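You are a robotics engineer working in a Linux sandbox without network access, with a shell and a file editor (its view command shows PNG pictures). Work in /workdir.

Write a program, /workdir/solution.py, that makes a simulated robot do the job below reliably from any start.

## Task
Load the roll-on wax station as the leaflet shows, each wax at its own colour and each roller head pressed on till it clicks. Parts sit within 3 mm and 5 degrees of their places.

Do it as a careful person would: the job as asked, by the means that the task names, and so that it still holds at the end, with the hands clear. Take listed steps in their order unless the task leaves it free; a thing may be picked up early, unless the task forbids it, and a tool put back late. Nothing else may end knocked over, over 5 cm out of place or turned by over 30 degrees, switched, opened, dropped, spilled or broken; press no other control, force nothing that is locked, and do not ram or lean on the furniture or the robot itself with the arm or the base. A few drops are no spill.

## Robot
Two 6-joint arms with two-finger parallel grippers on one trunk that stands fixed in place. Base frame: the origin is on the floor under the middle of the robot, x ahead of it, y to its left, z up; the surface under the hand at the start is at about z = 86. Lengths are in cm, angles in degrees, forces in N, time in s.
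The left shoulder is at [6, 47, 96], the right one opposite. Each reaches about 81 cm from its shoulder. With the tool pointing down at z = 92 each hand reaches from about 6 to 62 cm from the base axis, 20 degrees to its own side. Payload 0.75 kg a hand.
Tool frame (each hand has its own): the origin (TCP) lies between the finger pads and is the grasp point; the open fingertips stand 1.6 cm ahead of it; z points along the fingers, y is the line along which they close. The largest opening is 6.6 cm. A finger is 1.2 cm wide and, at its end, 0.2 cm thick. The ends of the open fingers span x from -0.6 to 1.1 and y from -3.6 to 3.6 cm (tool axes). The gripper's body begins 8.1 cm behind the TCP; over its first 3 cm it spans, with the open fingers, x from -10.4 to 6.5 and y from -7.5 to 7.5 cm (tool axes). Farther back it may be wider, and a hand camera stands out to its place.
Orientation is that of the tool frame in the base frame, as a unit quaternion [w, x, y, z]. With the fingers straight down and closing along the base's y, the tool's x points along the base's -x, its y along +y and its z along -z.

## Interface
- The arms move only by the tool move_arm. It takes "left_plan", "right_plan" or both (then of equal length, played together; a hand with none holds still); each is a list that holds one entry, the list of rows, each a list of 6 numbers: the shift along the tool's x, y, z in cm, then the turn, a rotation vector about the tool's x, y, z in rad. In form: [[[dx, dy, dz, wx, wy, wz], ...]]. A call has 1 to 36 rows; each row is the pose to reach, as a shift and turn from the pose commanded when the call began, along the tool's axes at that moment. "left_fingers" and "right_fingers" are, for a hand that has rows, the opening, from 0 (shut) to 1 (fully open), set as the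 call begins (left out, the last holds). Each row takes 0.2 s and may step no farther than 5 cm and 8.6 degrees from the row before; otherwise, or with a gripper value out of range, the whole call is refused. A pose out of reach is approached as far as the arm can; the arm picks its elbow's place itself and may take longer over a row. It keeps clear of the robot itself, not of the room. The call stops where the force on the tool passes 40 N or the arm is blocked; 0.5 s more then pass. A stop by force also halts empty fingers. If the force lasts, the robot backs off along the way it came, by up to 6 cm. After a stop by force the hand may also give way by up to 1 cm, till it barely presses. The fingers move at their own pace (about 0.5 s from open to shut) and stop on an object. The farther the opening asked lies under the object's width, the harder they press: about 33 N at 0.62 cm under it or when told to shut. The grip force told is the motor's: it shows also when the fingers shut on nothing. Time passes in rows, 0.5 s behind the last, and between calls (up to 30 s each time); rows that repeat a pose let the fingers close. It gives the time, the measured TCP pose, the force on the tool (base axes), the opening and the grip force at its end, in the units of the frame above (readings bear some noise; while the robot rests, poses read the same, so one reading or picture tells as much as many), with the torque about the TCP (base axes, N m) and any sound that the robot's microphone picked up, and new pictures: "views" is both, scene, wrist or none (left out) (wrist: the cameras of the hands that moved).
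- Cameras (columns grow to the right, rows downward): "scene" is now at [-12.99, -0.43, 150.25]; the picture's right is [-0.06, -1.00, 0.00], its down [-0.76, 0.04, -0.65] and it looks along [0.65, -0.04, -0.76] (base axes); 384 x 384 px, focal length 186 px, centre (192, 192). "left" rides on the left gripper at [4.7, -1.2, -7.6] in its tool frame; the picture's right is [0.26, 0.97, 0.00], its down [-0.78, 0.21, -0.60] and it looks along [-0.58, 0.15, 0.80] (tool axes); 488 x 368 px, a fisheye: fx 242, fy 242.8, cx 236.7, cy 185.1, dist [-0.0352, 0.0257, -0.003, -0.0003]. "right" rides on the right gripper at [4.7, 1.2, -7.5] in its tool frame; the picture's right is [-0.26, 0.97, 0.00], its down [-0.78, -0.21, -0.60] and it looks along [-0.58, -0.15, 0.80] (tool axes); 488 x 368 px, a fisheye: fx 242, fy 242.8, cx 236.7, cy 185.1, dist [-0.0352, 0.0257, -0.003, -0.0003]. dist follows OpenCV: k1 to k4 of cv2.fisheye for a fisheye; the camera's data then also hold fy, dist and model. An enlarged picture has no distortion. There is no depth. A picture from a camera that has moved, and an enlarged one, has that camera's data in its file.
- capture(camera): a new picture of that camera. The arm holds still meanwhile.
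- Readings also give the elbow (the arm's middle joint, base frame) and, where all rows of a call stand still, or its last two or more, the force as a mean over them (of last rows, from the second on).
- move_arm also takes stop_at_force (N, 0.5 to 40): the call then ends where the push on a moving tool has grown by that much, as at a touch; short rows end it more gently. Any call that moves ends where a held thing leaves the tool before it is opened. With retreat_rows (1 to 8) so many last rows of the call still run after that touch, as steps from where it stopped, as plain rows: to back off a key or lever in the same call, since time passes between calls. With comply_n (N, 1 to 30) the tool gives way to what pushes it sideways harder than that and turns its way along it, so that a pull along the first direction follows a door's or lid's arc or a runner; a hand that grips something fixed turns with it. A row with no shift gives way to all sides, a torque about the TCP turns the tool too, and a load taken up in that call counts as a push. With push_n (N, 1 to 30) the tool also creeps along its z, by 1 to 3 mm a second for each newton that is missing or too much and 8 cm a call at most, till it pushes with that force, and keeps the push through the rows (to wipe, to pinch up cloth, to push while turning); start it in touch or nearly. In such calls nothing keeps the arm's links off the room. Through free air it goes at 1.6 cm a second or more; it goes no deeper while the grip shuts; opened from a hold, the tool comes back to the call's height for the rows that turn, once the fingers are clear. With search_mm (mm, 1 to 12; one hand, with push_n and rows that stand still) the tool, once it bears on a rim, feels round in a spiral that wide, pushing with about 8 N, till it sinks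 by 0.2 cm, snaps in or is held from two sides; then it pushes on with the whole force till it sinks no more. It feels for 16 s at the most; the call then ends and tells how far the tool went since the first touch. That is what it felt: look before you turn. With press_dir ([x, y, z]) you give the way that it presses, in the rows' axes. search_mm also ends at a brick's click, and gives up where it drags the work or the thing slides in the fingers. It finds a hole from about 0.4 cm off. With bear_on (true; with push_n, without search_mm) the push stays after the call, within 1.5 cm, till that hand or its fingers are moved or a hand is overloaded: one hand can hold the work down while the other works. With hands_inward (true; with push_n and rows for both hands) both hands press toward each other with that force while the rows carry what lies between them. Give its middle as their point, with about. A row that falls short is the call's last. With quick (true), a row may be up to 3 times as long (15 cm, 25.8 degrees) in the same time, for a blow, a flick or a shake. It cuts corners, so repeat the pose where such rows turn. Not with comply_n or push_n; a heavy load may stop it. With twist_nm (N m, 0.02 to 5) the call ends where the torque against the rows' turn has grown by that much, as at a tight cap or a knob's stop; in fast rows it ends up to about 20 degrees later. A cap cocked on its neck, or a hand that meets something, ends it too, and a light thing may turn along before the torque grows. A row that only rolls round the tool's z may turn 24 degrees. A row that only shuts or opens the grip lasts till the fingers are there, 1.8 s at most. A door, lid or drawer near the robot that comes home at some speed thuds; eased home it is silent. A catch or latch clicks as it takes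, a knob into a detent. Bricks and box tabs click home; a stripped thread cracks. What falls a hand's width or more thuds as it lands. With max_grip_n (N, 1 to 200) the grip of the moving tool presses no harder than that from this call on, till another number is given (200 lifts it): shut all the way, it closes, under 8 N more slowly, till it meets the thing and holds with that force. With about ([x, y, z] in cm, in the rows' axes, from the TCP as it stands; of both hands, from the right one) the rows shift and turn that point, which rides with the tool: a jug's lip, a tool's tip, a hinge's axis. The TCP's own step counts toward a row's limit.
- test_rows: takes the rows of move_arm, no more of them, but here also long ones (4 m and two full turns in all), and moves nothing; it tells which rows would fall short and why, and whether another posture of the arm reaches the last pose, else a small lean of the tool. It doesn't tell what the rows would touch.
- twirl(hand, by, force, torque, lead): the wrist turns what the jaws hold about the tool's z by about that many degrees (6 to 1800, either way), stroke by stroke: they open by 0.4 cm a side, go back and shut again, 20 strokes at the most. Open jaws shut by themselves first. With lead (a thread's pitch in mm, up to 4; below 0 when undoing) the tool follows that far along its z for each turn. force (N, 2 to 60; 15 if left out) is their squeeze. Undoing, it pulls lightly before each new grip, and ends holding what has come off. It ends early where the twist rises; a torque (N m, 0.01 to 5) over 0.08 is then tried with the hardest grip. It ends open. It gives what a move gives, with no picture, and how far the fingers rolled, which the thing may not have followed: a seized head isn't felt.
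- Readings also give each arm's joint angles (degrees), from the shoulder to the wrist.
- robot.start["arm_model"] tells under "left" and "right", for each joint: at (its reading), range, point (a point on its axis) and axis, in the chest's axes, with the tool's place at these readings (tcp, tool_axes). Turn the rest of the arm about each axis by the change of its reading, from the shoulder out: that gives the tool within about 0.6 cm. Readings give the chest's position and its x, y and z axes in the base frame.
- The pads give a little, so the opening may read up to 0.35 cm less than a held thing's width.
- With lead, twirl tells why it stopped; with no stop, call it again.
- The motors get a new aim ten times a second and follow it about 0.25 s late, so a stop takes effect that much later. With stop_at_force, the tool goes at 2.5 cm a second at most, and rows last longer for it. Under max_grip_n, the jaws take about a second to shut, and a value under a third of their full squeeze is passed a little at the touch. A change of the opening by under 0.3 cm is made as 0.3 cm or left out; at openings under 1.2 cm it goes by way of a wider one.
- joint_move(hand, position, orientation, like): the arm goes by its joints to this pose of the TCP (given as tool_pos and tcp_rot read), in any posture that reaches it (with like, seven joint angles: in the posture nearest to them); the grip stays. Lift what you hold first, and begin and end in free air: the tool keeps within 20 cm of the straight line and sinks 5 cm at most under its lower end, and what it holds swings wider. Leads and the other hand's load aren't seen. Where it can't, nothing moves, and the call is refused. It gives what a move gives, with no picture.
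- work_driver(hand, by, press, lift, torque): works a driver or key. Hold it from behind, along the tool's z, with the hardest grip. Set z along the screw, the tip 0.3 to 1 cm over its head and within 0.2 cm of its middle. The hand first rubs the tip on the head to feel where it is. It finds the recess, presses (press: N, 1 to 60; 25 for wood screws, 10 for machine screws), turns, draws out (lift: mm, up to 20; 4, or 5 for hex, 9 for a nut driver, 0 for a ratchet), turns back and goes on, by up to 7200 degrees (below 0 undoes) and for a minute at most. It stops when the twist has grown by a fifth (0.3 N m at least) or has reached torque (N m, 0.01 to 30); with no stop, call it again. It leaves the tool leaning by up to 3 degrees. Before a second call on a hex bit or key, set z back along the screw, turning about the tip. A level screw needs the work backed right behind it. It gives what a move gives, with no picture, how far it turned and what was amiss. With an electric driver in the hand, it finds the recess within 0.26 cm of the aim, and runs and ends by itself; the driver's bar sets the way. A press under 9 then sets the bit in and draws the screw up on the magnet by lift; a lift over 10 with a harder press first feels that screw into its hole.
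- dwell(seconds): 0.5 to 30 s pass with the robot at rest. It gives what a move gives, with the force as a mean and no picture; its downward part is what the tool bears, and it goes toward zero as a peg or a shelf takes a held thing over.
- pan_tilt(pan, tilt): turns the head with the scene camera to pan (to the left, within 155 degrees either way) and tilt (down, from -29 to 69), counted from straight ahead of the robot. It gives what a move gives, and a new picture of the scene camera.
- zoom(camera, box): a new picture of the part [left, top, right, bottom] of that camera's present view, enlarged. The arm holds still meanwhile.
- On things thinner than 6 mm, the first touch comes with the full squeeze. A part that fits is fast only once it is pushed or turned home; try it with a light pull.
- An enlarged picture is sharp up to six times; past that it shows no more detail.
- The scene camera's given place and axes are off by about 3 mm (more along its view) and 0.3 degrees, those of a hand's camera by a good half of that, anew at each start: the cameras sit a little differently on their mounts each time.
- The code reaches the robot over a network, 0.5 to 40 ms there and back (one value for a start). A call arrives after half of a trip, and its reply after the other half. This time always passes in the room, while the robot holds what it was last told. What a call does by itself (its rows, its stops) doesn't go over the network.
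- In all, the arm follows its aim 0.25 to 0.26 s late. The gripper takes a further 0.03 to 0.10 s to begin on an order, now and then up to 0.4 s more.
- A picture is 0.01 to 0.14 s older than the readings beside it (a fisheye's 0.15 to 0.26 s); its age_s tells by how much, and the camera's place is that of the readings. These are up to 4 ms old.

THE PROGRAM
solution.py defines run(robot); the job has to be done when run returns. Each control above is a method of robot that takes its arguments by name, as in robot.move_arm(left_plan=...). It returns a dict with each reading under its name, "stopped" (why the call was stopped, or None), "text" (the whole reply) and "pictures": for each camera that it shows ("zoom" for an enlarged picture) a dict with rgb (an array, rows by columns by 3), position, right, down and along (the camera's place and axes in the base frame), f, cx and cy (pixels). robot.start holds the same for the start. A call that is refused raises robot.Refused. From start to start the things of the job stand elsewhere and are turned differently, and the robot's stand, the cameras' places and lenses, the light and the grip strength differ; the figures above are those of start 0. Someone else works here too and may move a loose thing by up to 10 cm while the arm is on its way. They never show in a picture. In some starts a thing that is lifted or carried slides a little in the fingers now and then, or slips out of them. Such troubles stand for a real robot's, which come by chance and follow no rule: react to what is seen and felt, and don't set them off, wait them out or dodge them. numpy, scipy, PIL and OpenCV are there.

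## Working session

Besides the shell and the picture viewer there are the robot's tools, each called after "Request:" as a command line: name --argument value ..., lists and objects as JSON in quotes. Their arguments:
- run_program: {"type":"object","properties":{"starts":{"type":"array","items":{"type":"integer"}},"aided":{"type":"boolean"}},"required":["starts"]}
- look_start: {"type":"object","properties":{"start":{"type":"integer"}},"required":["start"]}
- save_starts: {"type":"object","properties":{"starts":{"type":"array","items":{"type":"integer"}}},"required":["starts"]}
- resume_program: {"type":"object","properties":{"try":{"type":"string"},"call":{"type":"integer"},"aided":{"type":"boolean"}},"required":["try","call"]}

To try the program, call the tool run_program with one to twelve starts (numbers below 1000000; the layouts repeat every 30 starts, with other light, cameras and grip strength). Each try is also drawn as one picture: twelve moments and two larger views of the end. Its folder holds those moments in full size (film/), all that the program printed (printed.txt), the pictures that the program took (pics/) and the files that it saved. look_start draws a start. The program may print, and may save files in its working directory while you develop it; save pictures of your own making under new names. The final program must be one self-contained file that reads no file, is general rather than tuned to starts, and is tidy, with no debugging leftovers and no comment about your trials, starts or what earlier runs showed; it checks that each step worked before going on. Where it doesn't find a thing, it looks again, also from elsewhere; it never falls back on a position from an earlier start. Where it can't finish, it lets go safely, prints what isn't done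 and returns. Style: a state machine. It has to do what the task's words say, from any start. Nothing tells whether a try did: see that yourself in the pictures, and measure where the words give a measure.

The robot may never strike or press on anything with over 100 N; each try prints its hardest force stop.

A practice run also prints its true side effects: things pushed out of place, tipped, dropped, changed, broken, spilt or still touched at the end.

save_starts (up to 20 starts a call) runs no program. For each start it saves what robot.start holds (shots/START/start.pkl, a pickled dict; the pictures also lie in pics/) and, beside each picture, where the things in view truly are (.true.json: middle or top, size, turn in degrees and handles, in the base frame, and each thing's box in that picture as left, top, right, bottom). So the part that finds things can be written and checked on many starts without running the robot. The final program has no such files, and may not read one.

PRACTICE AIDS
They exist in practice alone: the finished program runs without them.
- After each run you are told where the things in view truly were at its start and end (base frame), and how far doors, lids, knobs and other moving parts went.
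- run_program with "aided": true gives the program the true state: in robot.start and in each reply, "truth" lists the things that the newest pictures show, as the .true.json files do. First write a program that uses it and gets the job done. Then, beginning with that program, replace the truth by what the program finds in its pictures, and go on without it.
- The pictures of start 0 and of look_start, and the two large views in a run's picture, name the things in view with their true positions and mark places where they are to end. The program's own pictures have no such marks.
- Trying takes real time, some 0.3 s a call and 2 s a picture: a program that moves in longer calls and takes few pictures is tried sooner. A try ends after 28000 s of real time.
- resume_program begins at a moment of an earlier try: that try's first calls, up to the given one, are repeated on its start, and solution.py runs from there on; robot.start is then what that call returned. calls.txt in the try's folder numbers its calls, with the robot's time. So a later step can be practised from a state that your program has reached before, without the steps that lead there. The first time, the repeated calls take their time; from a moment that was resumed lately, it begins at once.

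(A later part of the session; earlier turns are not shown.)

```bash
cd /workdir/dev; cat a_geom.py b_parts.py
```

```text
from collections import namedtuple
from enum import Enum, auto
from itertools import product

import cv2
import numpy as np
from scipy.spatial import ConvexHull
from scipy.spatial.transform import Rotation

# ---------------------------------------------------------------- geometry (cm, degrees)

UP = np.array([0.0, 0.0, 1.0])


def rot(axis, degrees):
    return Rotation.from_euler(axis, degrees, degrees=True).as_matrix()


def pose(R=np.eye(3), p=(0, 0, 0)):
    T = np.eye(4)
    T[:3, :3], T[:3, 3] = R, p
    return T


def shift(x=0.0, y=0.0, z=0.0):
    return pose(p=(x, y, z))


def tool_down(position, heading, tilt):
    """A tool pose with the fingers down, tilted toward the heading."""
    return pose(rot("z", heading) @ rot("y", 180 - tilt), position)


def inv(T):
    return pose(T[:3, :3].T, -T[:3, :3].T @ T[:3, 3])


def apply(T, points):
    return np.asarray(points) @ T[:3, :3].T + T[:3, 3]


def to_vector(T):
    """Shift (cm) and turn (rad) of a pose."""
    return np.r_[T[:3, 3], Rotation.from_matrix(T[:3, :3]).as_rotvec()]


def from_vector(v):
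    return pose(Rotation.from_rotvec(v[3:]).as_matrix(), v[:3])


def gap(A, B):
    """Distance (cm) and angle (degrees) between two poses."""
    v = to_vector(inv(A) @ B)
    return np.linalg.norm(v[:3]), np.degrees(np.linalg.norm(v[3:]))


def unit(v):
    return v / np.maximum(np.linalg.norm(v, axis=-1, keepdims=True), 1e-9)


def spread(x, y, z, rx, ry, rz):
    """Standard deviations of a pose, given in cm and degrees."""
    return np.r_[x, y, z, np.radians([rx, ry, rz])]


def ramp(value, low, high):
    return np.clip((value - low) / (high - low), 0.0, 1.0)


class Hull:
    """A convex solid. To an eye outside, it hides what lies behind it, as if it were larger by margin."""

    def __init__(self, corners, margin=-0.03):
        self.corners, self.margin = np.array(corners, float), margin
        self.planes = np.unique(ConvexHull(self.corners).equations.round(5), axis=0)
        self.centre = (self.corners.min(0) + self.corners.max(0)) / 2
        self.radius = np.linalg.norm(self.corners - self.centre, axis=1).max()

    def distance(self, points):
        """Distance to the farthest face plane; below zero inside."""
        return (points @ self.planes[:, :3].T + self.planes[:, 3]).max(-1)

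    def hides(self, eye, points):
        hidden = np.zeros(len(points), bool)
        rays = points - eye
        near = np.linalg.norm(np.cross(unit(rays), self.centre - eye), axis=1) < self.radius + 0.5
        if near.any():
            start = self.planes[:, :3] @ eye + self.planes[:, 3] - self.margin
            slope = rays[near] @ self.planes[:, :3].T
            slope[np.abs(slope) < 1e-9] = 1e-9
            cut = -start / slope
            enter = np.where(slope < 0, cut, 0.0).max(1)
            leave = np.where(slope > 0, cut, 1.0).min(1)
            hidden[near] = (enter < leave) & (start.max() > 0)
        return hidden

    def edges(self, eye):
        """Points, tangents and outward directions along its outline, which is darker than the rest."""
        rays = unit(self.corners - eye)
        ahead = unit(self.centre - eye)
        across = unit(np.cross(ahead, [0.0, 1.0, 0.0]))
        flat = rays @ np.c_[across, np.cross(ahead, across)] / (rays @ ahead)[:, None]
        loop = self.corners[ConvexHull(flat).vertices]
        groups = []
        for a, b in zip(loop, np.roll(loop, 1, 0)):
            points = np.linspace(a, b, int(np.linalg.norm(b - a) / 0.08) + 2)[1:-1]
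            points = points[points[:, 2] > -1.5]
            groups.append((points, np.tile(unit(b - a), (len(points), 1)), unit(points - self.centre), "dark"))
        return groups


def box(xs, ys, zs):
    return [(x, y, z) for x in xs for y in ys for z in zs]


def outline(a, b, r, step):
    """Points and outward normals along a rounded rectangle of half sizes a, b."""
    points, normals = [], []
    arcs = max(2, int(round(1.57 * r / step)))
    for k, (sx, sy) in enumerate([(1, 1), (-1, 1), (-1, -1), (1, -1)]):
        corner = np.array([sx * (a - r), sy * (b - r)])
        for turn in (k + (np.arange(arcs) + 0.5) / arcs) * np.pi / 2:
            normal = np.array([np.cos(turn), np.sin(turn)])
            points.append(corner + r * normal)
            normals.append(normal)
        normal = np.array([np.cos((k + 1) * np.pi / 2), np.sin((k + 1) * np.pi / 2)])
        length = 2 * ((a, b)[k % 2] - r)
        count = int(round(length / step))
        for along in (np.arange(count) + 0.5) / max(count, 1) * length:
            points.append(corner + r * normal + along * np.array([-normal[1], normal[0]]))
            normals.append(normal)
    return np.array(points), np.array(normals)


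class Prism:
    """A rounded box along its own z. Its edges are named by the cue that falls off across them.

    rim: the cue of its outline; top: the cue round its top face, where that is seen.
    A prism without height is a print or the mouth of a hole, and has only its top edge.
    """

    def __init__(self, size, r, zs, rim=None, top=None, at=np.eye(4), step=0.3, opaque=True):
        self.half, self.r, self.zs = np.array(size) / 2, r, zs
        self.rim, self.top, self.at, self.step, self.opaque = rim, top, at, step, opaque
        self.ring, self.normals = outline(*self.half, r, step)
        self.hull = None
        if zs[1] > zs[0]:
            turns = np.radians([0, 22.5, 45, 67.5, 90])
            quarter = self.half - r + r * np.c_[np.cos(turns), np.sin(turns)]
            self.hull = Hull(apply(at, [(sx * x, sy * y, z) for x, y in quarter
                                        for sx in (1, -1) for sy in (1, -1) for z in zs]))

    def hides(self, eye, points):
        return self.hull.hides(eye, points) if self.hull and self.opaque else np.zeros(len(points), bool)

    def edges(self, eye):
        """Points, tangents, outward directions and cues of the edges that face the eye."""
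        eye = apply(inv(self.at), eye)
        side = np.c_[self.normals, np.zeros(len(self.ring))]
        side_seen = ((eye[:2] - self.ring) * self.normals).sum(1) > 0
        tangent = np.cross(UP, side)
        groups = []
        for z, sign in ((self.zs[1], 1), (self.zs[0], -1)):
            points = np.c_[self.ring, np.full(len(self.ring), z)]
            cap_seen = (eye[2] - z) * sign > 0
            if sign > 0 and cap_seen and self.top:
                groups.append((points, tangent, side, self.top))
            elif self.rim:
                on = side_seen != cap_seen
                groups.append((points[on], tangent[on], side[on] + sign * UP, self.rim))
        if self.rim:
            count = max(2, int((self.zs[1] - self.zs[0]) / self.step))
            heights = self.zs[0] + (np.arange(count) + 0.5) / count * (self.zs[1] - self.zs[0])
            for signs in np.array([(1, 1), (-1, 1), (-1, -1), (1, -1)]):
                corner = signs * (self.half - self.r)
                toward = eye[:2] - corner
                opening = np.arccos(min(1.0, self.r / np.linalg.norm(toward)))
                for turn in np.arctan2(toward[1], toward[0]) + np.array([opening, -opening]):
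                    normal = np.array([np.cos(turn), np.sin(turn)])
                    if (normal * signs >= 0).all():
                        points = np.c_[np.tile(corner + self.r * normal, (count, 1)), heights]
                        groups.append((points, np.tile(UP, (count, 1)), np.tile([*normal, 0], (count, 1)), self.rim))
        R = self.at[:3, :3]
        return [(apply(self.at, p), t @ R.T, o @ R.T, cue) for p, t, o, cue in groups if len(p)]


# ---------------------------------------------------------------- shapes
# A part's frame: origin in the middle of its underside, x along its width, z up.

COLOURS = ("honey", "rose", "azulene")
ROLLER_WIDTH = {"honey": 4.0, "rose": 2.4, "azulene": 1.2}
BAY_PITCH, BAY_Y = 8.0, 1.0
TABLE, TRAY_FLOOR = 86.0, 86.4
SIZES = {"dock": (25.5, 10.7, 3.4), "tray": (41.0, 20.5, 0.9), "heater": (6.5, 3.7, 9.8),
         "refill": (5.0, 2.2, 11.2), "head": (5.0, 2.2, 2.8), "cover": (5.6, 2.8, 2.6)}


def dock_shape(_):
    shape = [Prism((25.5, 10.7), 1.6, (0, 3.4), rim="any", step=0.5)]
    for k, colour in enumerate(COLOURS):
        x = (k - 1) * BAY_PITCH
        shape.append(Prism((6.66, 3.88), 0.9, (3.4, 3.4), top="hole", at=shift(x, BAY_Y)))
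        shape.append(Prism((5.8, 2.0), 0.02, (3.4, 3.4), top=colour + " label", at=shift(x, -3.1)))
    return shape


def tray_shape(_):
    return [Prism((41.0, 20.5), 1.5, (0, 0.8), rim="dark", step=0.8, opaque=False)]


def prints(size, corner, depth, height, cue):
    """The same print on the front and the back of a part."""
    return [Prism(size, corner, (depth / 2, depth / 2), top=cue, at=pose(rot("x", angle), (0, 0, height)), step=0.4)
            for angle in (90, -90)]


def heater_shape(_):
    return [Prism((6.5, 3.7), 0.83, (0, 9.8), rim="any", top="white"),
            Prism((5.1, 2.3), 0.45, (9.8, 9.8), top="hole"), *prints((0.96, 3.23), 0.12, 3.71, 6.93, "hole")]


def refill_shape(colour):
    return [Prism((4.97, 2.18), 0.5, (0, 10.35), rim=colour),
            Prism((4.2, 1.5), 0.32, (10.35, 11.18), rim="white"), *prints((3.0, 5.5), 0.02, 2.19, 4.72, "white")]


def head_shape(colour):
    width = ROLLER_WIDTH[colour]
    across = rot("y", 90)
    ears = [Prism((1.8, 1.6), 0.2, (x - 0.15, x + 0.15), rim=colour, at=pose(across, (0, 0, 1.9)), step=0.2)
            for x in (-width / 2 - 0.21, width / 2 + 0.21)]
    roller = Prism((1.18, 1.18), 0.589, (-width / 2, width / 2), rim="white", at=pose(across, (0, 0, 2.12)), step=0.2)
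    return [Prism((4.98, 2.17), 0.5, (0, 1.57), rim=colour, step=0.2), roller] + ears


def cover_shape(_):
    return [Prism((5.62, 2.82), 0.67, (0, 2.55), rim="faint", top="clear", step=0.2, opaque=False)]


SHAPES = {"dock": dock_shape, "tray": tray_shape, "heater": heater_shape,
          "refill": refill_shape, "head": head_shape, "cover": cover_shape}
PAD = np.array([0.4, 0.0, 1.1])       # where the fingers touch, in the tool's frame


def finger_corners(side, opening, whole=True):
    """A finger in the tool's frame, from sections (z, span in x, span in y beyond the opening)."""
    sections = [(1.52, (-0.1, 0.87), (-0.03, 0.15)), (-3.7, (-1.89, 1.92), (0.45, 2.4))]
    if whole:
        sections += [(-5.2, (-2.7, 2.9), (0.5, 2.6)), (-7.6, (-2.0, 2.0), (0.5, 2.6))]
    return [(x, side * (opening / 2 + y), z) for z, xs, ys in sections for x in xs for y in ys]


def housing_corners(camera_y):
    """The gripper's rail, its two camera housings and its motor, in the tool's frame."""
    return [box((-2.0, 2.2), (-7.5, 7.5), (-9.9, -7.4)),
            box((2.0, 6.5), (camera_y - 1.0, camera_y + 1.0), (-9.2, -6.9)),
            [(x, y, z) for x, z in ((-10.4, -9.6), (-3.5, -12.5), (-11.8, -12.6), (-4.0, -14.6)) for y in (-2.6, 2.6)],
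            box((-4.0, 3.0), (-3.5, 3.5), (-23.0, -9.0))]
```

```bash
cd /workdir/dev; cat h_job.py
```

```text
# ---------------------------------------------------------------- the job

MOST_MOVES, MOST_TROUBLES, MOST_SEARCHES = 70, 20, 2
PRESS_LIMIT = 33.0      # N, as read


class State(Enum):
    SEARCH = auto()     # find what is missing
    CHECK = auto()      # see that all is where it was
    PLAN = auto()       # choose the next move
    PICK = auto()       # grip the part
    SET_DOWN = auto()   # stand it on the tray, to be taken anew
    ENTER = auto()      # bring it into the mouth of its seat
    LOWER = auto()      # let it down into the seat
    PRESS = auto()      # press a head home
    RELEASE = auto()    # let go, and see how it sits
    RECOVER = auto()    # get clear after a trouble
    FINISH = auto()     # take the hands away and report
    DONE = auto()


class Job:
    def __init__(self, robot):
        self.robot, self.scene = robot, Scene(robot)
        self.move = self.bay = None
        self.moves = self.troubles = self.searches = 0

    def run(self):
        handlers = {State.SEARCH: self.search, State.CHECK: self.check, State.PLAN: self.plan, State.PICK: self.pick,
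                    State.SET_DOWN: self.set_down, State.ENTER: self.enter, State.LOWER: self.lower,
                    State.PRESS: self.press, State.RELEASE: self.release, State.RECOVER: self.recover,
                    State.FINISH: self.finish}
        state = State.SEARCH
        while state is not State.DONE:
            try:
                state = handlers[state]()
            except (Trouble, self.robot.Refused) as trouble:
                print(f"{state.name}: {trouble}")
                self.troubles += 1
                state = State.RECOVER if self.troubles < MOST_TROUBLES else State.FINISH

    # ---- deciding

    def search(self):
        self.searches += 1
        self.scene.search()
        return State.PLAN

    def check(self):
        return State.PLAN if self.scene.check() else State.SEARCH

    def plan(self):
        scene = self.scene
        if scene.dock.located and scene.tray.located:
            scene.adopt_seated()
            if all(scene.next_kind(bay) is None for bay in range(3)) or self.moves >= MOST_MOVES:
                return State.FINISH
            due = ORDER[min(map(len, scene.stacks)) - 1]
            complete = not any(part.kind == due or part.last_seen is not None for part in scene.missing)
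            if (complete or self.searches >= MOST_SEARCHES) and self.choose_move(due):
                self.moves += 1
                return State.PICK
        return State.SEARCH if self.searches < MOST_SEARCHES else State.FINISH

    def choose_move(self, kind):
        """Fills the bays from the far side of the left arm, which keeps its hand clear of the finished ones."""
        scene = self.scene
        bays = sorted((bay for bay in range(3) if scene.next_kind(bay) == kind), key=lambda bay: scene.seat(bay)[1, 3])
        wanted = []
        for self.bay in bays:
            seat = scene.seat(self.bay)
            squatters = [part for part in scene.loose if part.raised and np.linalg.norm((part.middle - seat[:3, 3])[:2]) < 4]
            for part in squatters or sorted(scene.loose, key=lambda part: -part.middle[1]):
                if scene.suits(part, self.bay):
                    wanted.append(part)
                    self.move = Planner(scene, part).to_seat(seat, MOUTH[kind] - SEAT[kind] + 2)
                else:
                    self.move = Planner(scene, part).aside(seat[:3, 3]) if squatters else None
                if self.move:
                    return True
        for part in wanted[:1]:
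            for neighbour in sorted(scene.loose, key=lambda other: np.linalg.norm(other.middle - part.middle))[1:4]:
                self.move = Planner(scene, neighbour).aside(part.middle)
                if self.move:
                    return True
        return False

    # ---- taking and setting down

    def pick(self):
        scene, (_, arm, part, grip, _, final) = self.scene, self.move
        scene.park([other for other in scene.arms if other is not arm])
        if not arm.sightings:
            scene.look_down(arm, part.middle)
        above = shift(z=part.corners[:, 2].max() + 1.6 - apply(part.world @ grip.take, PAD)[2])
        arm.travel(scene.room(), above @ part.world @ grip.take, grip.opening)
        for doubt in (1.0, 0.6, 0.4):
            if not shown(scene.look(arm, part.corners, [part], doubt)[part]):
                scene.lose(part)
                raise Trouble(f"the {part.name} isn't where it was")
            off = (arm.tool.T - above @ part.world @ grip.take)[:3, 3]
            if np.linalg.norm(off[:2]) < 0.8 and off[2] < 3.0:
                break
            arm.descend(above @ part.world @ grip.take, rest=1)
        target = part.world @ grip.take
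        arm.descend(target)
        for _ in range(3):
            if gap(arm.tool.T, target)[0] > 0.2:
                arm.go(target, 1.0)
        arm.set_fingers(0.0, 5)
        if abs(arm.opening - grip.width + 0.1) > 0.45:
            scene.lose(part)
            raise Trouble(f"missed the {part.name}")
        arm.take(part)
        if not final:
            return State.SET_DOWN
        return self.onward() if self.entered() else State.ENTER

    def set_down(self):
        scene, (_, arm, part, grip, goal, _) = self.scene, self.move
        held = goal @ grip.put @ inv(grip.take)
        held[2, 3] += apply(goal, part.bulk)[:, 2].min() - apply(held, part.bulk)[:, 2].min()
        arm.travel(scene.room(), arm.tool_for(shift(z=1.5) @ held))
        for doubt in (1.0, 0.4):
            self.look_at_load(np.r_[part.corners, apply(held, part.bulk)], [], doubt)
            far = part.world[2, 3] - held[2, 3] > 5
            arm.descend(arm.tool_for(shift(z=1.0) @ held), rest=1)
            if not far:
                break
        arm.go(arm.tool_for(shift(z=-0.1) @ held), 0.5, free=False)
        self.let_go(shift(*(part.world - held)[:2, 3]) @ goal)
        return State.CHECK

    def look_at_load(self, points, movers, doubt):
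        arm, part = self.move.arm, self.move.part
        tally = self.scene.look(arm, points, movers, doubt)
        if belied(tally[part]):
            raise Trouble(f"the {part.name} has shifted in the fingers")
        return tally

    def let_go(self, landed):
        """Opens the fingers, lifts the hand, and sees where the part has come to rest."""
        scene, arm, part = self.scene, self.move.arm, self.move.part
        arm.set_fingers(self.move.grip.opening, 4)
        part.parent, part.T, arm.load = None, landed, None
        arm.rise(max(1.0, part.corners[:, 2].max() + 2.2 - apply(arm.tool.T, PAD)[2]))
        if not shown(scene.look(arm, part.corners, [part], 0.6)[part]):
            scene.lose(part)
        self.searches = 0

    # ---- assembling

    def over_seat(self, heights, above=0.0):
        """The pose of the part on the axis of its seat."""
        T = shift(z=above) @ self.scene.seat(self.bay, heights)
        return T if T[:3, 0] @ self.move.goal[:3, 0] > 0 else T @ HALF_TURN

    def off_seat(self, heights):
        return (self.move.part.world - self.over_seat(heights))[:3, 3]

    def entered(self):
        off = self.off_seat(MOUTH)
        return off[2] < -0.2 and np.linalg.norm(off[:2]) < 0.5 and self.move.part.upright

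    def onward(self):
        return State.PRESS if self.move.part.kind == "head" else State.LOWER

    def look_at_seat(self, doubt):
        stack, near = self.scene.stacks[self.bay], box((-3, 3), (-2, 2), (-1, 3))
        points = np.r_[apply(self.over_seat(MOUTH, -3), near)[1::2], apply(self.move.part.world, near)]
        tally = self.look_at_load(points, {stack[0], stack[:3][-1]}, doubt)
        if belied(tally[stack[0]]):
            raise Trouble("the dock isn't where it was")

    def enter(self):
        arm, part = self.move.arm, self.move.part
        if np.linalg.norm(self.off_seat(MOUTH)[:2]) > 0.5:
            arm.travel(self.scene.room(), arm.tool_for(self.over_seat(FIRST_TOUCH, 1.5)))
            self.look_at_seat(1.0)
        for attempt in range(8):
            arm.descend(arm.tool_for(self.over_seat(MOUTH if attempt else FIRST_TOUCH, 0.6)), 0.9, rest=1)
            self.look_at_seat(0.4)
            for _ in range(5):
                arm.go(arm.tool_for(self.over_seat(MOUTH, 0.3)), 0.4)
                if np.abs(self.off_seat(MOUTH)[:2]).max() < 0.04:
                    break
            arm.go(arm.tool_for(self.over_seat(MOUTH, -0.45)), 0.3, free=False)
            for _ in range(3):
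                if not self.entered():
                    arm.steer(arm.tool_for(self.over_seat(MOUTH, self.off_seat(MOUTH)[2] - 0.2)))
            if self.entered():
                return self.onward()
        raise Trouble(f"the {part.name} doesn't go in")

    def lower(self):
        arm = self.move.arm
        for above, step in ((4.0, 1.2), (0.6, 1.2), (-0.15, 0.5)):
            if self.off_seat(SEAT)[2] > above + 0.7 * (above > 0):
                arm.go(arm.tool_for(self.over_seat(SEAT, above)), step, free=False)
        return State.RELEASE

    def press(self):
        """Builds up the push in small steps that keep the head on the refill's axis, till it has snapped home."""
        arm = self.move.arm
        for _ in range(3):
            for _ in range(22):
                height = self.off_seat(SEAT)[2]
                if arm.force[2] > PRESS_LIMIT or height < -0.03 and arm.force[2] > 20:
                    break
                arm.steer(arm.tool_for(self.over_seat(SEAT, height - 0.2)))
            arm.go(arm.tool_for(self.over_seat(SEAT, self.off_seat(SEAT)[2] + 0.05)), free=False)
            self.look_at_seat(0.4)
            if self.off_seat(SEAT)[2] < 0.2:
                return State.RELEASE
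            if not self.entered():
                break
        raise Trouble(f"the {self.move.part.name} doesn't click home")

    def release(self):
        pressed = self.move.part.kind == "head"
        self.let_go(self.over_seat(SEAT, pressed * self.off_seat(SEAT)[2]))
        return State.CHECK

    # ---- troubles, and the end

    def recover(self):
        scene = self.scene
        if self.move is None:
            return State.SEARCH
        arm, part = self.move.arm, self.move.part
        arm.set_fingers(None, 2)
        if arm.load and arm.opening < 0.6:
            scene.lose(part)
            arm.load = None
        if arm.load:
            if self.move.final and self.entered():
                return State.RELEASE
            arm.rise(3.0)
            self.move = Planner(scene, part).aside(scene.dock.middle) or self.move
            return State.SET_DOWN
        if arm.opening > 0.6:
            arm.set_fingers(self.move.grip.opening, 4)
        arm.rise(4.0)
        scene.park(scene.arms)
        self.searches = 0
        return State.CHECK

    def finish(self):
        scene = self.scene
        scene.park(scene.arms)
        undone = [f"{colour} {kind}" for colour, stack in zip(COLOURS, scene.stacks) for kind in ORDER[len(stack) - 1:]]
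        print("Not done: " + ", ".join(undone) if undone else "The wax station is loaded.")
        return State.DONE


def run(robot):
    Job(robot).run()
```

```bash
cd /workdir/dev; cat c_vision.py d_kin.py
```

```text
# ---------------------------------------------------------------- fitting models to pictures

HUES = {"honey": (46, 15, 0.17), "rose": (327, 25, 0.05), "azulene": (206, 22, 0.15)}   # hue, range, least saturation
TINTS = {"honey label": (0.5, 0.5, -1), "rose label": (0.7, -1, 0.3), "azulene label": (-1, 0, 1)}
BRIGHTER_BY = {"white": 30, "clear": 20, "hole": -30, "dark": -50, "any": 30, "faint": 20}
PALE = ("white", "clear", "any", "faint")               # edges that may be lost in glare


class Frame:
    """A pose, relative to a parent frame, with the shape that sits there."""

    def __init__(self, T, shape=(), parent=None, name=""):
        self.T, self.shape, self.parent, self.name = T, shape, parent, name

    @property
    def world(self):
        return self.T if self.parent is None else self.parent.world @ self.T

    def rides_on(self, other):
        return self is other or (self.parent is not None and self.parent.rides_on(other))

    def attach(self, parent):
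        world = self.world
        self.parent, self.T = parent, world if parent is None else inv(parent.world) @ world

    def hides(self, eye, points):
        back = inv(self.world)
        eye, points = apply(back, eye), apply(back, points)
        hidden = np.zeros(len(points), bool)
        for solid in self.shape:
            hidden |= solid.hides(eye, points)
        return hidden


class View:
    """A picture, the frames of its camera and of the robot's parts in the way, and the cue maps drawn from it."""

    def __init__(self, picture, camera, in_the_way=()):
        self.camera, self.in_the_way = camera, in_the_way
        self.rgb = cv2.GaussianBlur(picture["rgb"].astype(np.float32), (0, 0), 0.8)
        self.size = np.array(self.rgb.shape[1::-1])
        self.f = np.array([picture["f"], picture.get("fy", picture["f"])])
        self.middle = np.array([picture["cx"], picture["cy"]]) - 0.5
        self.dist = picture.get("dist")
        self.maps = {}

    def frozen(self):
        """The view, kept as it is when the arms move on."""
        self.in_the_way = [Frame(frame.world, frame.shape) for frame in self.in_the_way]
        if self.camera.parent:
            self.camera = Frame(self.camera.world)
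        return self

    def project(self, points):
        """Pixels of points that are given in the camera's frame."""
        if self.dist is None:
            return points[..., :2] / np.maximum(points[..., 2:], 0.5) * self.f + self.middle
        radius = np.maximum(np.linalg.norm(points[..., :2], axis=-1, keepdims=True), 1e-9)
        angle = np.minimum(np.arctan2(radius, points[..., 2:]), 1.6)
        bent = angle * (1 + sum(k * angle ** (2 * n + 2) for n, k in enumerate(self.dist)))
        return points[..., :2] / radius * bent * self.f + self.middle

    def pixels(self, points):
        return self.project(apply(inv(self.camera.world), points))

    def inside(self, pixels, border=3):
        ok = ((pixels > border) & (pixels < self.size - 1 - border)).all(-1)
        if self.dist is not None:
            ok &= np.linalg.norm(pixels - self.middle, axis=-1) < 225
        return ok

    def unexplained(self, bodies):
        """A map that is 0 on the bodies, apart from broad ones that others may stand on."""
        mask = np.ones(self.rgb.shape[:2], np.float32)
        for body in bodies:
            for solid in body.shape:
                rings = [np.c_[solid.ring + 0.3 * solid.normals, np.full(len(solid.ring), z)] for z in solid.zs]
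                pixels = self.pixels(apply(body.world @ solid.at, np.concatenate(rings)))
                if solid.half.max() < 10 and self.inside(pixels).any():
                    cv2.fillConvexPoly(mask, cv2.convexHull(pixels.round().astype(np.int32)), 0.0)
        return mask

    def cue(self, name, blur=0):
        """A map that is higher, by about 1, on the inner side of edges of that kind."""
        if (name, blur) not in self.maps:
            self.maps[name, blur] = cv2.GaussianBlur(self.cue(name), (0, 0), blur) if blur else self.draw_cue(name)
        return self.maps[name, blur]

    def draw_cue(self, name):
        if name in HUES:
            hue, saturation, value = np.moveaxis(cv2.cvtColor(self.rgb / 255, cv2.COLOR_RGB2HSV), 2, 0)
            middle, width, least = HUES[name]
            off = np.abs((hue - middle + 180) % 360 - 180)
            vivid = np.sqrt(ramp(saturation * ramp(value, 0.1, 0.35), least, least + 0.3))
            cue = (1 - ramp(off, width, width + 8)) * vivid
        elif name in TINTS:
            cue = self.rgb @ TINTS[name] / 15
        else:
            cue = self.rgb.min(2) / BRIGHTER_BY[name]
        return cue.astype(np.float32)


def look_up(image, pixels):
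    flat = pixels.reshape(-1, pixels.shape[-2], 2).astype(np.float32)
    values = cv2.remap(image, flat, None, cv2.INTER_LINEAR, borderMode=cv2.BORDER_REPLICATE)
    return values.reshape(pixels.shape[:-1] + image.shape[2:])


class Edges:
    """The model edges of some bodies that one view should show; a sketch has a few of them, in the picture or not."""

    def __init__(self, view, bodies, blockers, sketch=False):
        self.view = view
        camera = view.camera.world
        eye = camera[:3, 3]
        rows = [(np.zeros((0, 3)),) * 3 + (np.zeros(0, str), np.zeros(0, int))]
        for k, body in enumerate(bodies):
            T = body.world
            for solid in body.shape:
                for p, t, o, cue in solid.edges(apply(inv(T), eye)):
                    rows.append((apply(T, p), t @ T[:3, :3].T, o @ T[:3, :3].T, np.full(len(p), cue), np.full(len(p), k)))
        points, tangents, outward, cues, owners = (np.concatenate(column) for column in zip(*rows))
        if sketch:
            seen = np.arange(len(points)) % (len(points) // 70 + 1) == 0
        else:
            seen = view.inside(view.pixels(points)) & ((points - eye) @ camera[:3, 2] > 1.0)
        for blocker in blockers if sketch else [*blockers, *view.in_the_way]:
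            test = seen.copy()
            if len(blocker.shape) == 1 and blocker in bodies:
                test &= owners != bodies.index(blocker)
            seen[test] = ~blocker.hides(eye, points[test])
        pixels = view.pixels(points)
        along = unit(view.pixels(points + 0.02 * tangents) - pixels)
        normals = np.c_[-along[:, 1], along[:, 0]]
        normals *= np.sign(((view.pixels(points + 0.02 * outward) - pixels) * normals).sum(1))[:, None]
        self.bodies, self.points, self.cues, self.owners = bodies, points[seen], cues[seen], owners[seen]
        self.pixels, self.normals = pixels[seen], normals[seen]
        self.scale = view.f[0] / np.linalg.norm(self.points - eye, axis=1)

    def __len__(self):
        return len(self.points)

    def jacobian(self, frames):
        """How the pixels move with a small shift and turn of each of the frames."""
        slopes = np.stack([(self.view.pixels(self.points + 0.01 * e) - self.pixels) / 0.01 for e in np.eye(3)], -1)
        blocks = []
        for frame in frames:
            sign = np.array([body.rides_on(frame) for body in self.bodies], float)[self.owners]
            sign -= self.view.camera.rides_on(frame)
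            T = frame.world
            axes, arms = T[:3, :3].T, self.points - T[:3, 3]
            motion = np.concatenate([np.broadcast_to(axes, (len(self), 3, 3)), np.cross(axes, arms[:, None])], 1)
            blocks.append(sign[:, None, None] * slopes @ motion.transpose(0, 2, 1))
        return np.concatenate(blocks, 2)

    def contrast(self, pixels, reach):
        """How well edges at these pixels (..., n, 2) would fit, from what lies reach pixels to their sides."""
        score = np.zeros(pixels.shape[:-1], np.float32)
        for cue in set(self.cues):
            on = self.cues == cue
            image, step = self.view.cue(cue, round(reach / 2, 1)), reach * self.normals[on]
            fall = look_up(image, pixels[..., on, :] - step) - look_up(image, pixels[..., on, :] + step)
            score[..., on] = 0.4 * np.minimum(np.abs(fall), 1) if cue in ("any", "faint") else np.clip(fall, -0.3, 1)
        return score * self.view.inside(pixels, 0)

    def in_glare(self):
        sides = look_up(self.view.rgb, np.array([self.pixels + k * self.normals for k in (-3, 3)]))
        return (sides.min((0, 2)) > 243) & np.isin(self.cues, PALE)

    def candidates(self, reach):
        """Offsets along the normals at which the picture has a fitting edge, and their worth."""
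        offsets = np.arange(-reach - 3, reach + 4.0)
        lines = self.pixels[:, None] + offsets[:, None] * self.normals[:, None]
        aside = 1.2 * np.c_[-self.normals[:, 1], self.normals[:, 0]][:, None]
        colour = sum(look_up(self.view.rgb, lines + k * aside) for k in (-1, 0, 1)) / 3
        slope = np.linalg.norm(colour[:, 2:] - colour[:, :-2], axis=2) / 2
        before, peak, after = slope[:, 1:-3], slope[:, 2:-2], slope[:, 3:-1]
        worth = peak ** 2 / (peak ** 2 + 4.0 ** 2) * (peak > before) * (peak >= after) * self.view.inside(lines[:, 3:-3], 1)
        for cue in set(self.cues):
            on = self.cues == cue
            profile = look_up(self.view.cue(cue), lines[on])
            fall = profile[:, :-6] - profile[:, 6:]
            worth[on] *= 0.5 if cue in ("any", "faint") else 0.03 + ramp(fall, 0.05, 0.6)
        exact = offsets[3:-3] + 0.5 * np.clip((after - before) / np.maximum(2 * peak - before - after, 1e-6), -1, 1)
        best = np.argsort(-worth, axis=1)[:, :4]
        return np.take_along_axis(exact, best, 1), np.take_along_axis(worth, best, 1)


def scan(views, masks, body, shifts, reach):
    """The mean contrast on a body's edges for each of the shifts, from what lies reach cm to their sides."""
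    total, shown = 0.0, 0
    for view, mask in zip(views, masks):
        edges = Edges(view, [body], [body], sketch=True)
        pixels = view.pixels(edges.points + shifts[:, None])
        total += (edges.contrast(pixels, round(reach * edges.scale.mean() + 0.5)) * look_up(mask, pixels)).mean(1)
        shown += view.inside(pixels, 0).mean(1)
    return total / np.maximum(shown, 1)


def sweep(views, bodies, blockers, frame, sigma, reaches=(6, 3), count=1500):
    """Moves a frame to the pose nearby at which the edges meet most contrast. Returns the mean contrast."""
    random, score = np.random.default_rng(0), 0.0
    edges = [e for e in (Edges(view, bodies, blockers) for view in views) if len(e)]
    if not edges:
        return score
    slopes = [e.jacobian([frame]).astype(np.float32) for e in edges]
    trials = np.vstack([np.zeros(6), random.normal(size=(count, 6)) * sigma])
    for reach in [reaches[0]] + list(reaches) + [reaches[-1]]:
        scores = sum(e.contrast(e.pixels + (J @ trials.T).transpose(2, 0, 1), reach).sum(1) for e, J in zip(edges, slopes))
        scores = scores / sum(map(len, edges))
        order = np.argsort(-scores + 0.002 * ((trials / sigma) ** 2).sum(1))[:count // 30]
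        best, score = trials[order], scores[order[0]]
        noise = random.multivariate_normal(np.zeros(6), 0.3 * np.cov(best.T) + np.diag(0.03 * sigma) ** 2, count // 2)
        trials = np.vstack([best, best[(len(best) * random.random(len(noise)) ** 2).astype(int)] + noise])
    frame.T = frame.T @ from_vector(best[0])
    return score


def refine(views, bodies, blockers, priors, reaches=(8, 5, 3)):
    """Fits frames to the edges in the views. priors maps each frame to its expected pose and spread.

    Returns, for each body and view, how many of its edge points were found and how many should show.
    """
    frames = list(priors)
    stiffness = np.concatenate([priors[f][1] for f in frames]) ** -2.0
    for reach in reaches:
        edges = [e for e in (Edges(view, bodies, blockers) for view in views) if len(e)]
        if not edges:
            return {body: np.zeros((len(views), 2)) for body in bodies}
        J = np.concatenate([np.einsum("ni,nij->nj", e.normals, e.jacobian(frames)) for e in edges])
        offsets, worth = (np.concatenate(column) for column in zip(*[e.candidates(reach + 2) for e in edges]))
        noise = np.concatenate([np.hypot(0.45, 0.025 * e.scale) for e in edges])
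        away = np.concatenate([to_vector(inv(priors[f][0]) @ f.T) for f in frames])
        step = np.zeros(len(away))
        for width in reach * np.array([0.6, 0.5, 0.4, 0.3, 0.25, 0.2, 0.2]):
            miss = offsets - (J @ step)[:, None]
            share = worth * np.exp(-0.5 * (miss / np.hypot(width, noise)[:, None]) ** 2)
            share /= share.sum(1, keepdims=True) + 0.15
            weight = share.sum(1) / noise ** 2 / 4
            normal = (J.T * weight) @ J + np.diag(stiffness)
            step += np.linalg.solve(normal, J.T @ ((share * miss).sum(1) / noise ** 2 / 4) - stiffness * (away + step))
        for k, frame in enumerate(frames):
            frame.T = frame.T @ from_vector(step[6 * k:6 * k + 6])
    found = (worth * (np.abs(miss) < 2.2 * noise[:, None])).max(1) > 0.2
    due = found | ~np.concatenate([e.in_glare() for e in edges])
    counts = np.zeros((len(bodies), len(views), 2))
    owners, sources = np.concatenate([(e.owners, np.full(len(e), views.index(e.view))) for e in edges], 1)
    np.add.at(counts, (owners, sources), np.c_[found, due])
    return dict(zip(bodies, counts))


# ---------------------------------------------------------------- the arm's linkage
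# Joint angles: swivel, upper arm from upright, elbow, forearm roll, wrist pitch, tool roll.

UPPER_ARM, FOREARM, WRIST_TO_TCP, UPPER_ARM_BEND = 30.59, 30.0, 19.98, 11.31
LONGEST_SPAN = 58.3
JOINT_LOW = np.array([-110, -70, 20, -110, 18, -168.0])
JOINT_HIGH = np.array([110, 65, 165, 110, 121, 168.0])


def turn(axis, degrees):
    """Turns about y or z, for any array of angles."""
    c, s = np.cos(np.radians(degrees)), np.sin(np.radians(degrees))
    i, j = (2, 0) if axis == "y" else (0, 1)
    R = np.tile(np.eye(3), np.shape(c) + (1, 1))
    R[..., i, i], R[..., i, j], R[..., j, i], R[..., j, j] = c, -s, s, c
    return R


def linkage(shoulder, q):
    """The tool's pose for joint angles (..., 6), and the axis and a point of each joint."""
    q = np.moveaxis(q, -1, 0)
    swivel = turn("z", q[0])
    elbow = shoulder + UPPER_ARM * (swivel @ turn("y", q[1] + UPPER_ARM_BEND))[..., 2]
    forearm = swivel @ turn("y", q[1] + q[2]) @ turn("z", q[3])
    wrist = elbow + FOREARM * forearm[..., 2]
    T = np.tile(np.eye(4), q.shape[1:] + (1, 1))
    T[..., :3, :3] = forearm @ turn("y", q[4]) @ turn("z", q[5])
    T[..., :3, 3] = wrist + WRIST_TO_TCP * T[..., :3, 2]
    axes = [swivel[..., 2], swivel[..., 1], swivel[..., 1], forearm[..., 2], forearm[..., 1], T[..., :3, 2]]
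    return T, axes, [shoulder, shoulder, elbow, wrist, wrist, wrist]


def wrist_offset(shoulder, T):
    return T[..., :3, 3] - WRIST_TO_TCP * T[..., :3, 2] - shoulder


def joints_for(shoulder, T):
    """Joint angles for tool poses (..., 4, 4), with the elbow up and the wrist bent down."""
    def angle(cosine):
        return np.degrees(np.arccos(np.clip(cosine, -1, 1)))

    def bearing(y, x):
        return np.degrees(np.arctan2(y, x))
    reach = wrist_offset(shoulder, T)
    span = np.linalg.norm(reach, axis=-1)
    rise = angle((span ** 2 + UPPER_ARM ** 2 - FOREARM ** 2) / (2 * UPPER_ARM * span))
    q0 = bearing(reach[..., 1], reach[..., 0])
    q1 = angle(reach[..., 2] / span) - rise - UPPER_ARM_BEND
    q2 = angle((span ** 2 - UPPER_ARM ** 2 - FOREARM ** 2) / (2 * UPPER_ARM * FOREARM)) + UPPER_ARM_BEND
    W = np.swapaxes(turn("z", q0) @ turn("y", q1 + q2), -1, -2) @ T[..., :3, :3]
    return np.stack([q0, q1, q2, bearing(W[..., 1, 2], W[..., 0, 2]), angle(W[..., 2, 2]),
                     bearing(W[..., 2, 1], -W[..., 2, 0])], -1)


def strain(shoulder, T):
    """How awkward tool poses are for the arm; infinite out of its reach."""
    q = joints_for(shoulder, T)
    span = np.linalg.norm(wrist_offset(shoulder, T), axis=-1)
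    slack = np.minimum(q - JOINT_LOW, JOINT_HIGH - q).min(-1)
    cost = 2 * ramp(span, 50, LONGEST_SPAN) ** 2 + 2 * ramp(-slack, -20, 0) ** 2 + 0.3 * (q[..., 5] / 150) ** 2
    return np.where((span < LONGEST_SPAN) & (slack > 0), cost, np.inf)
```

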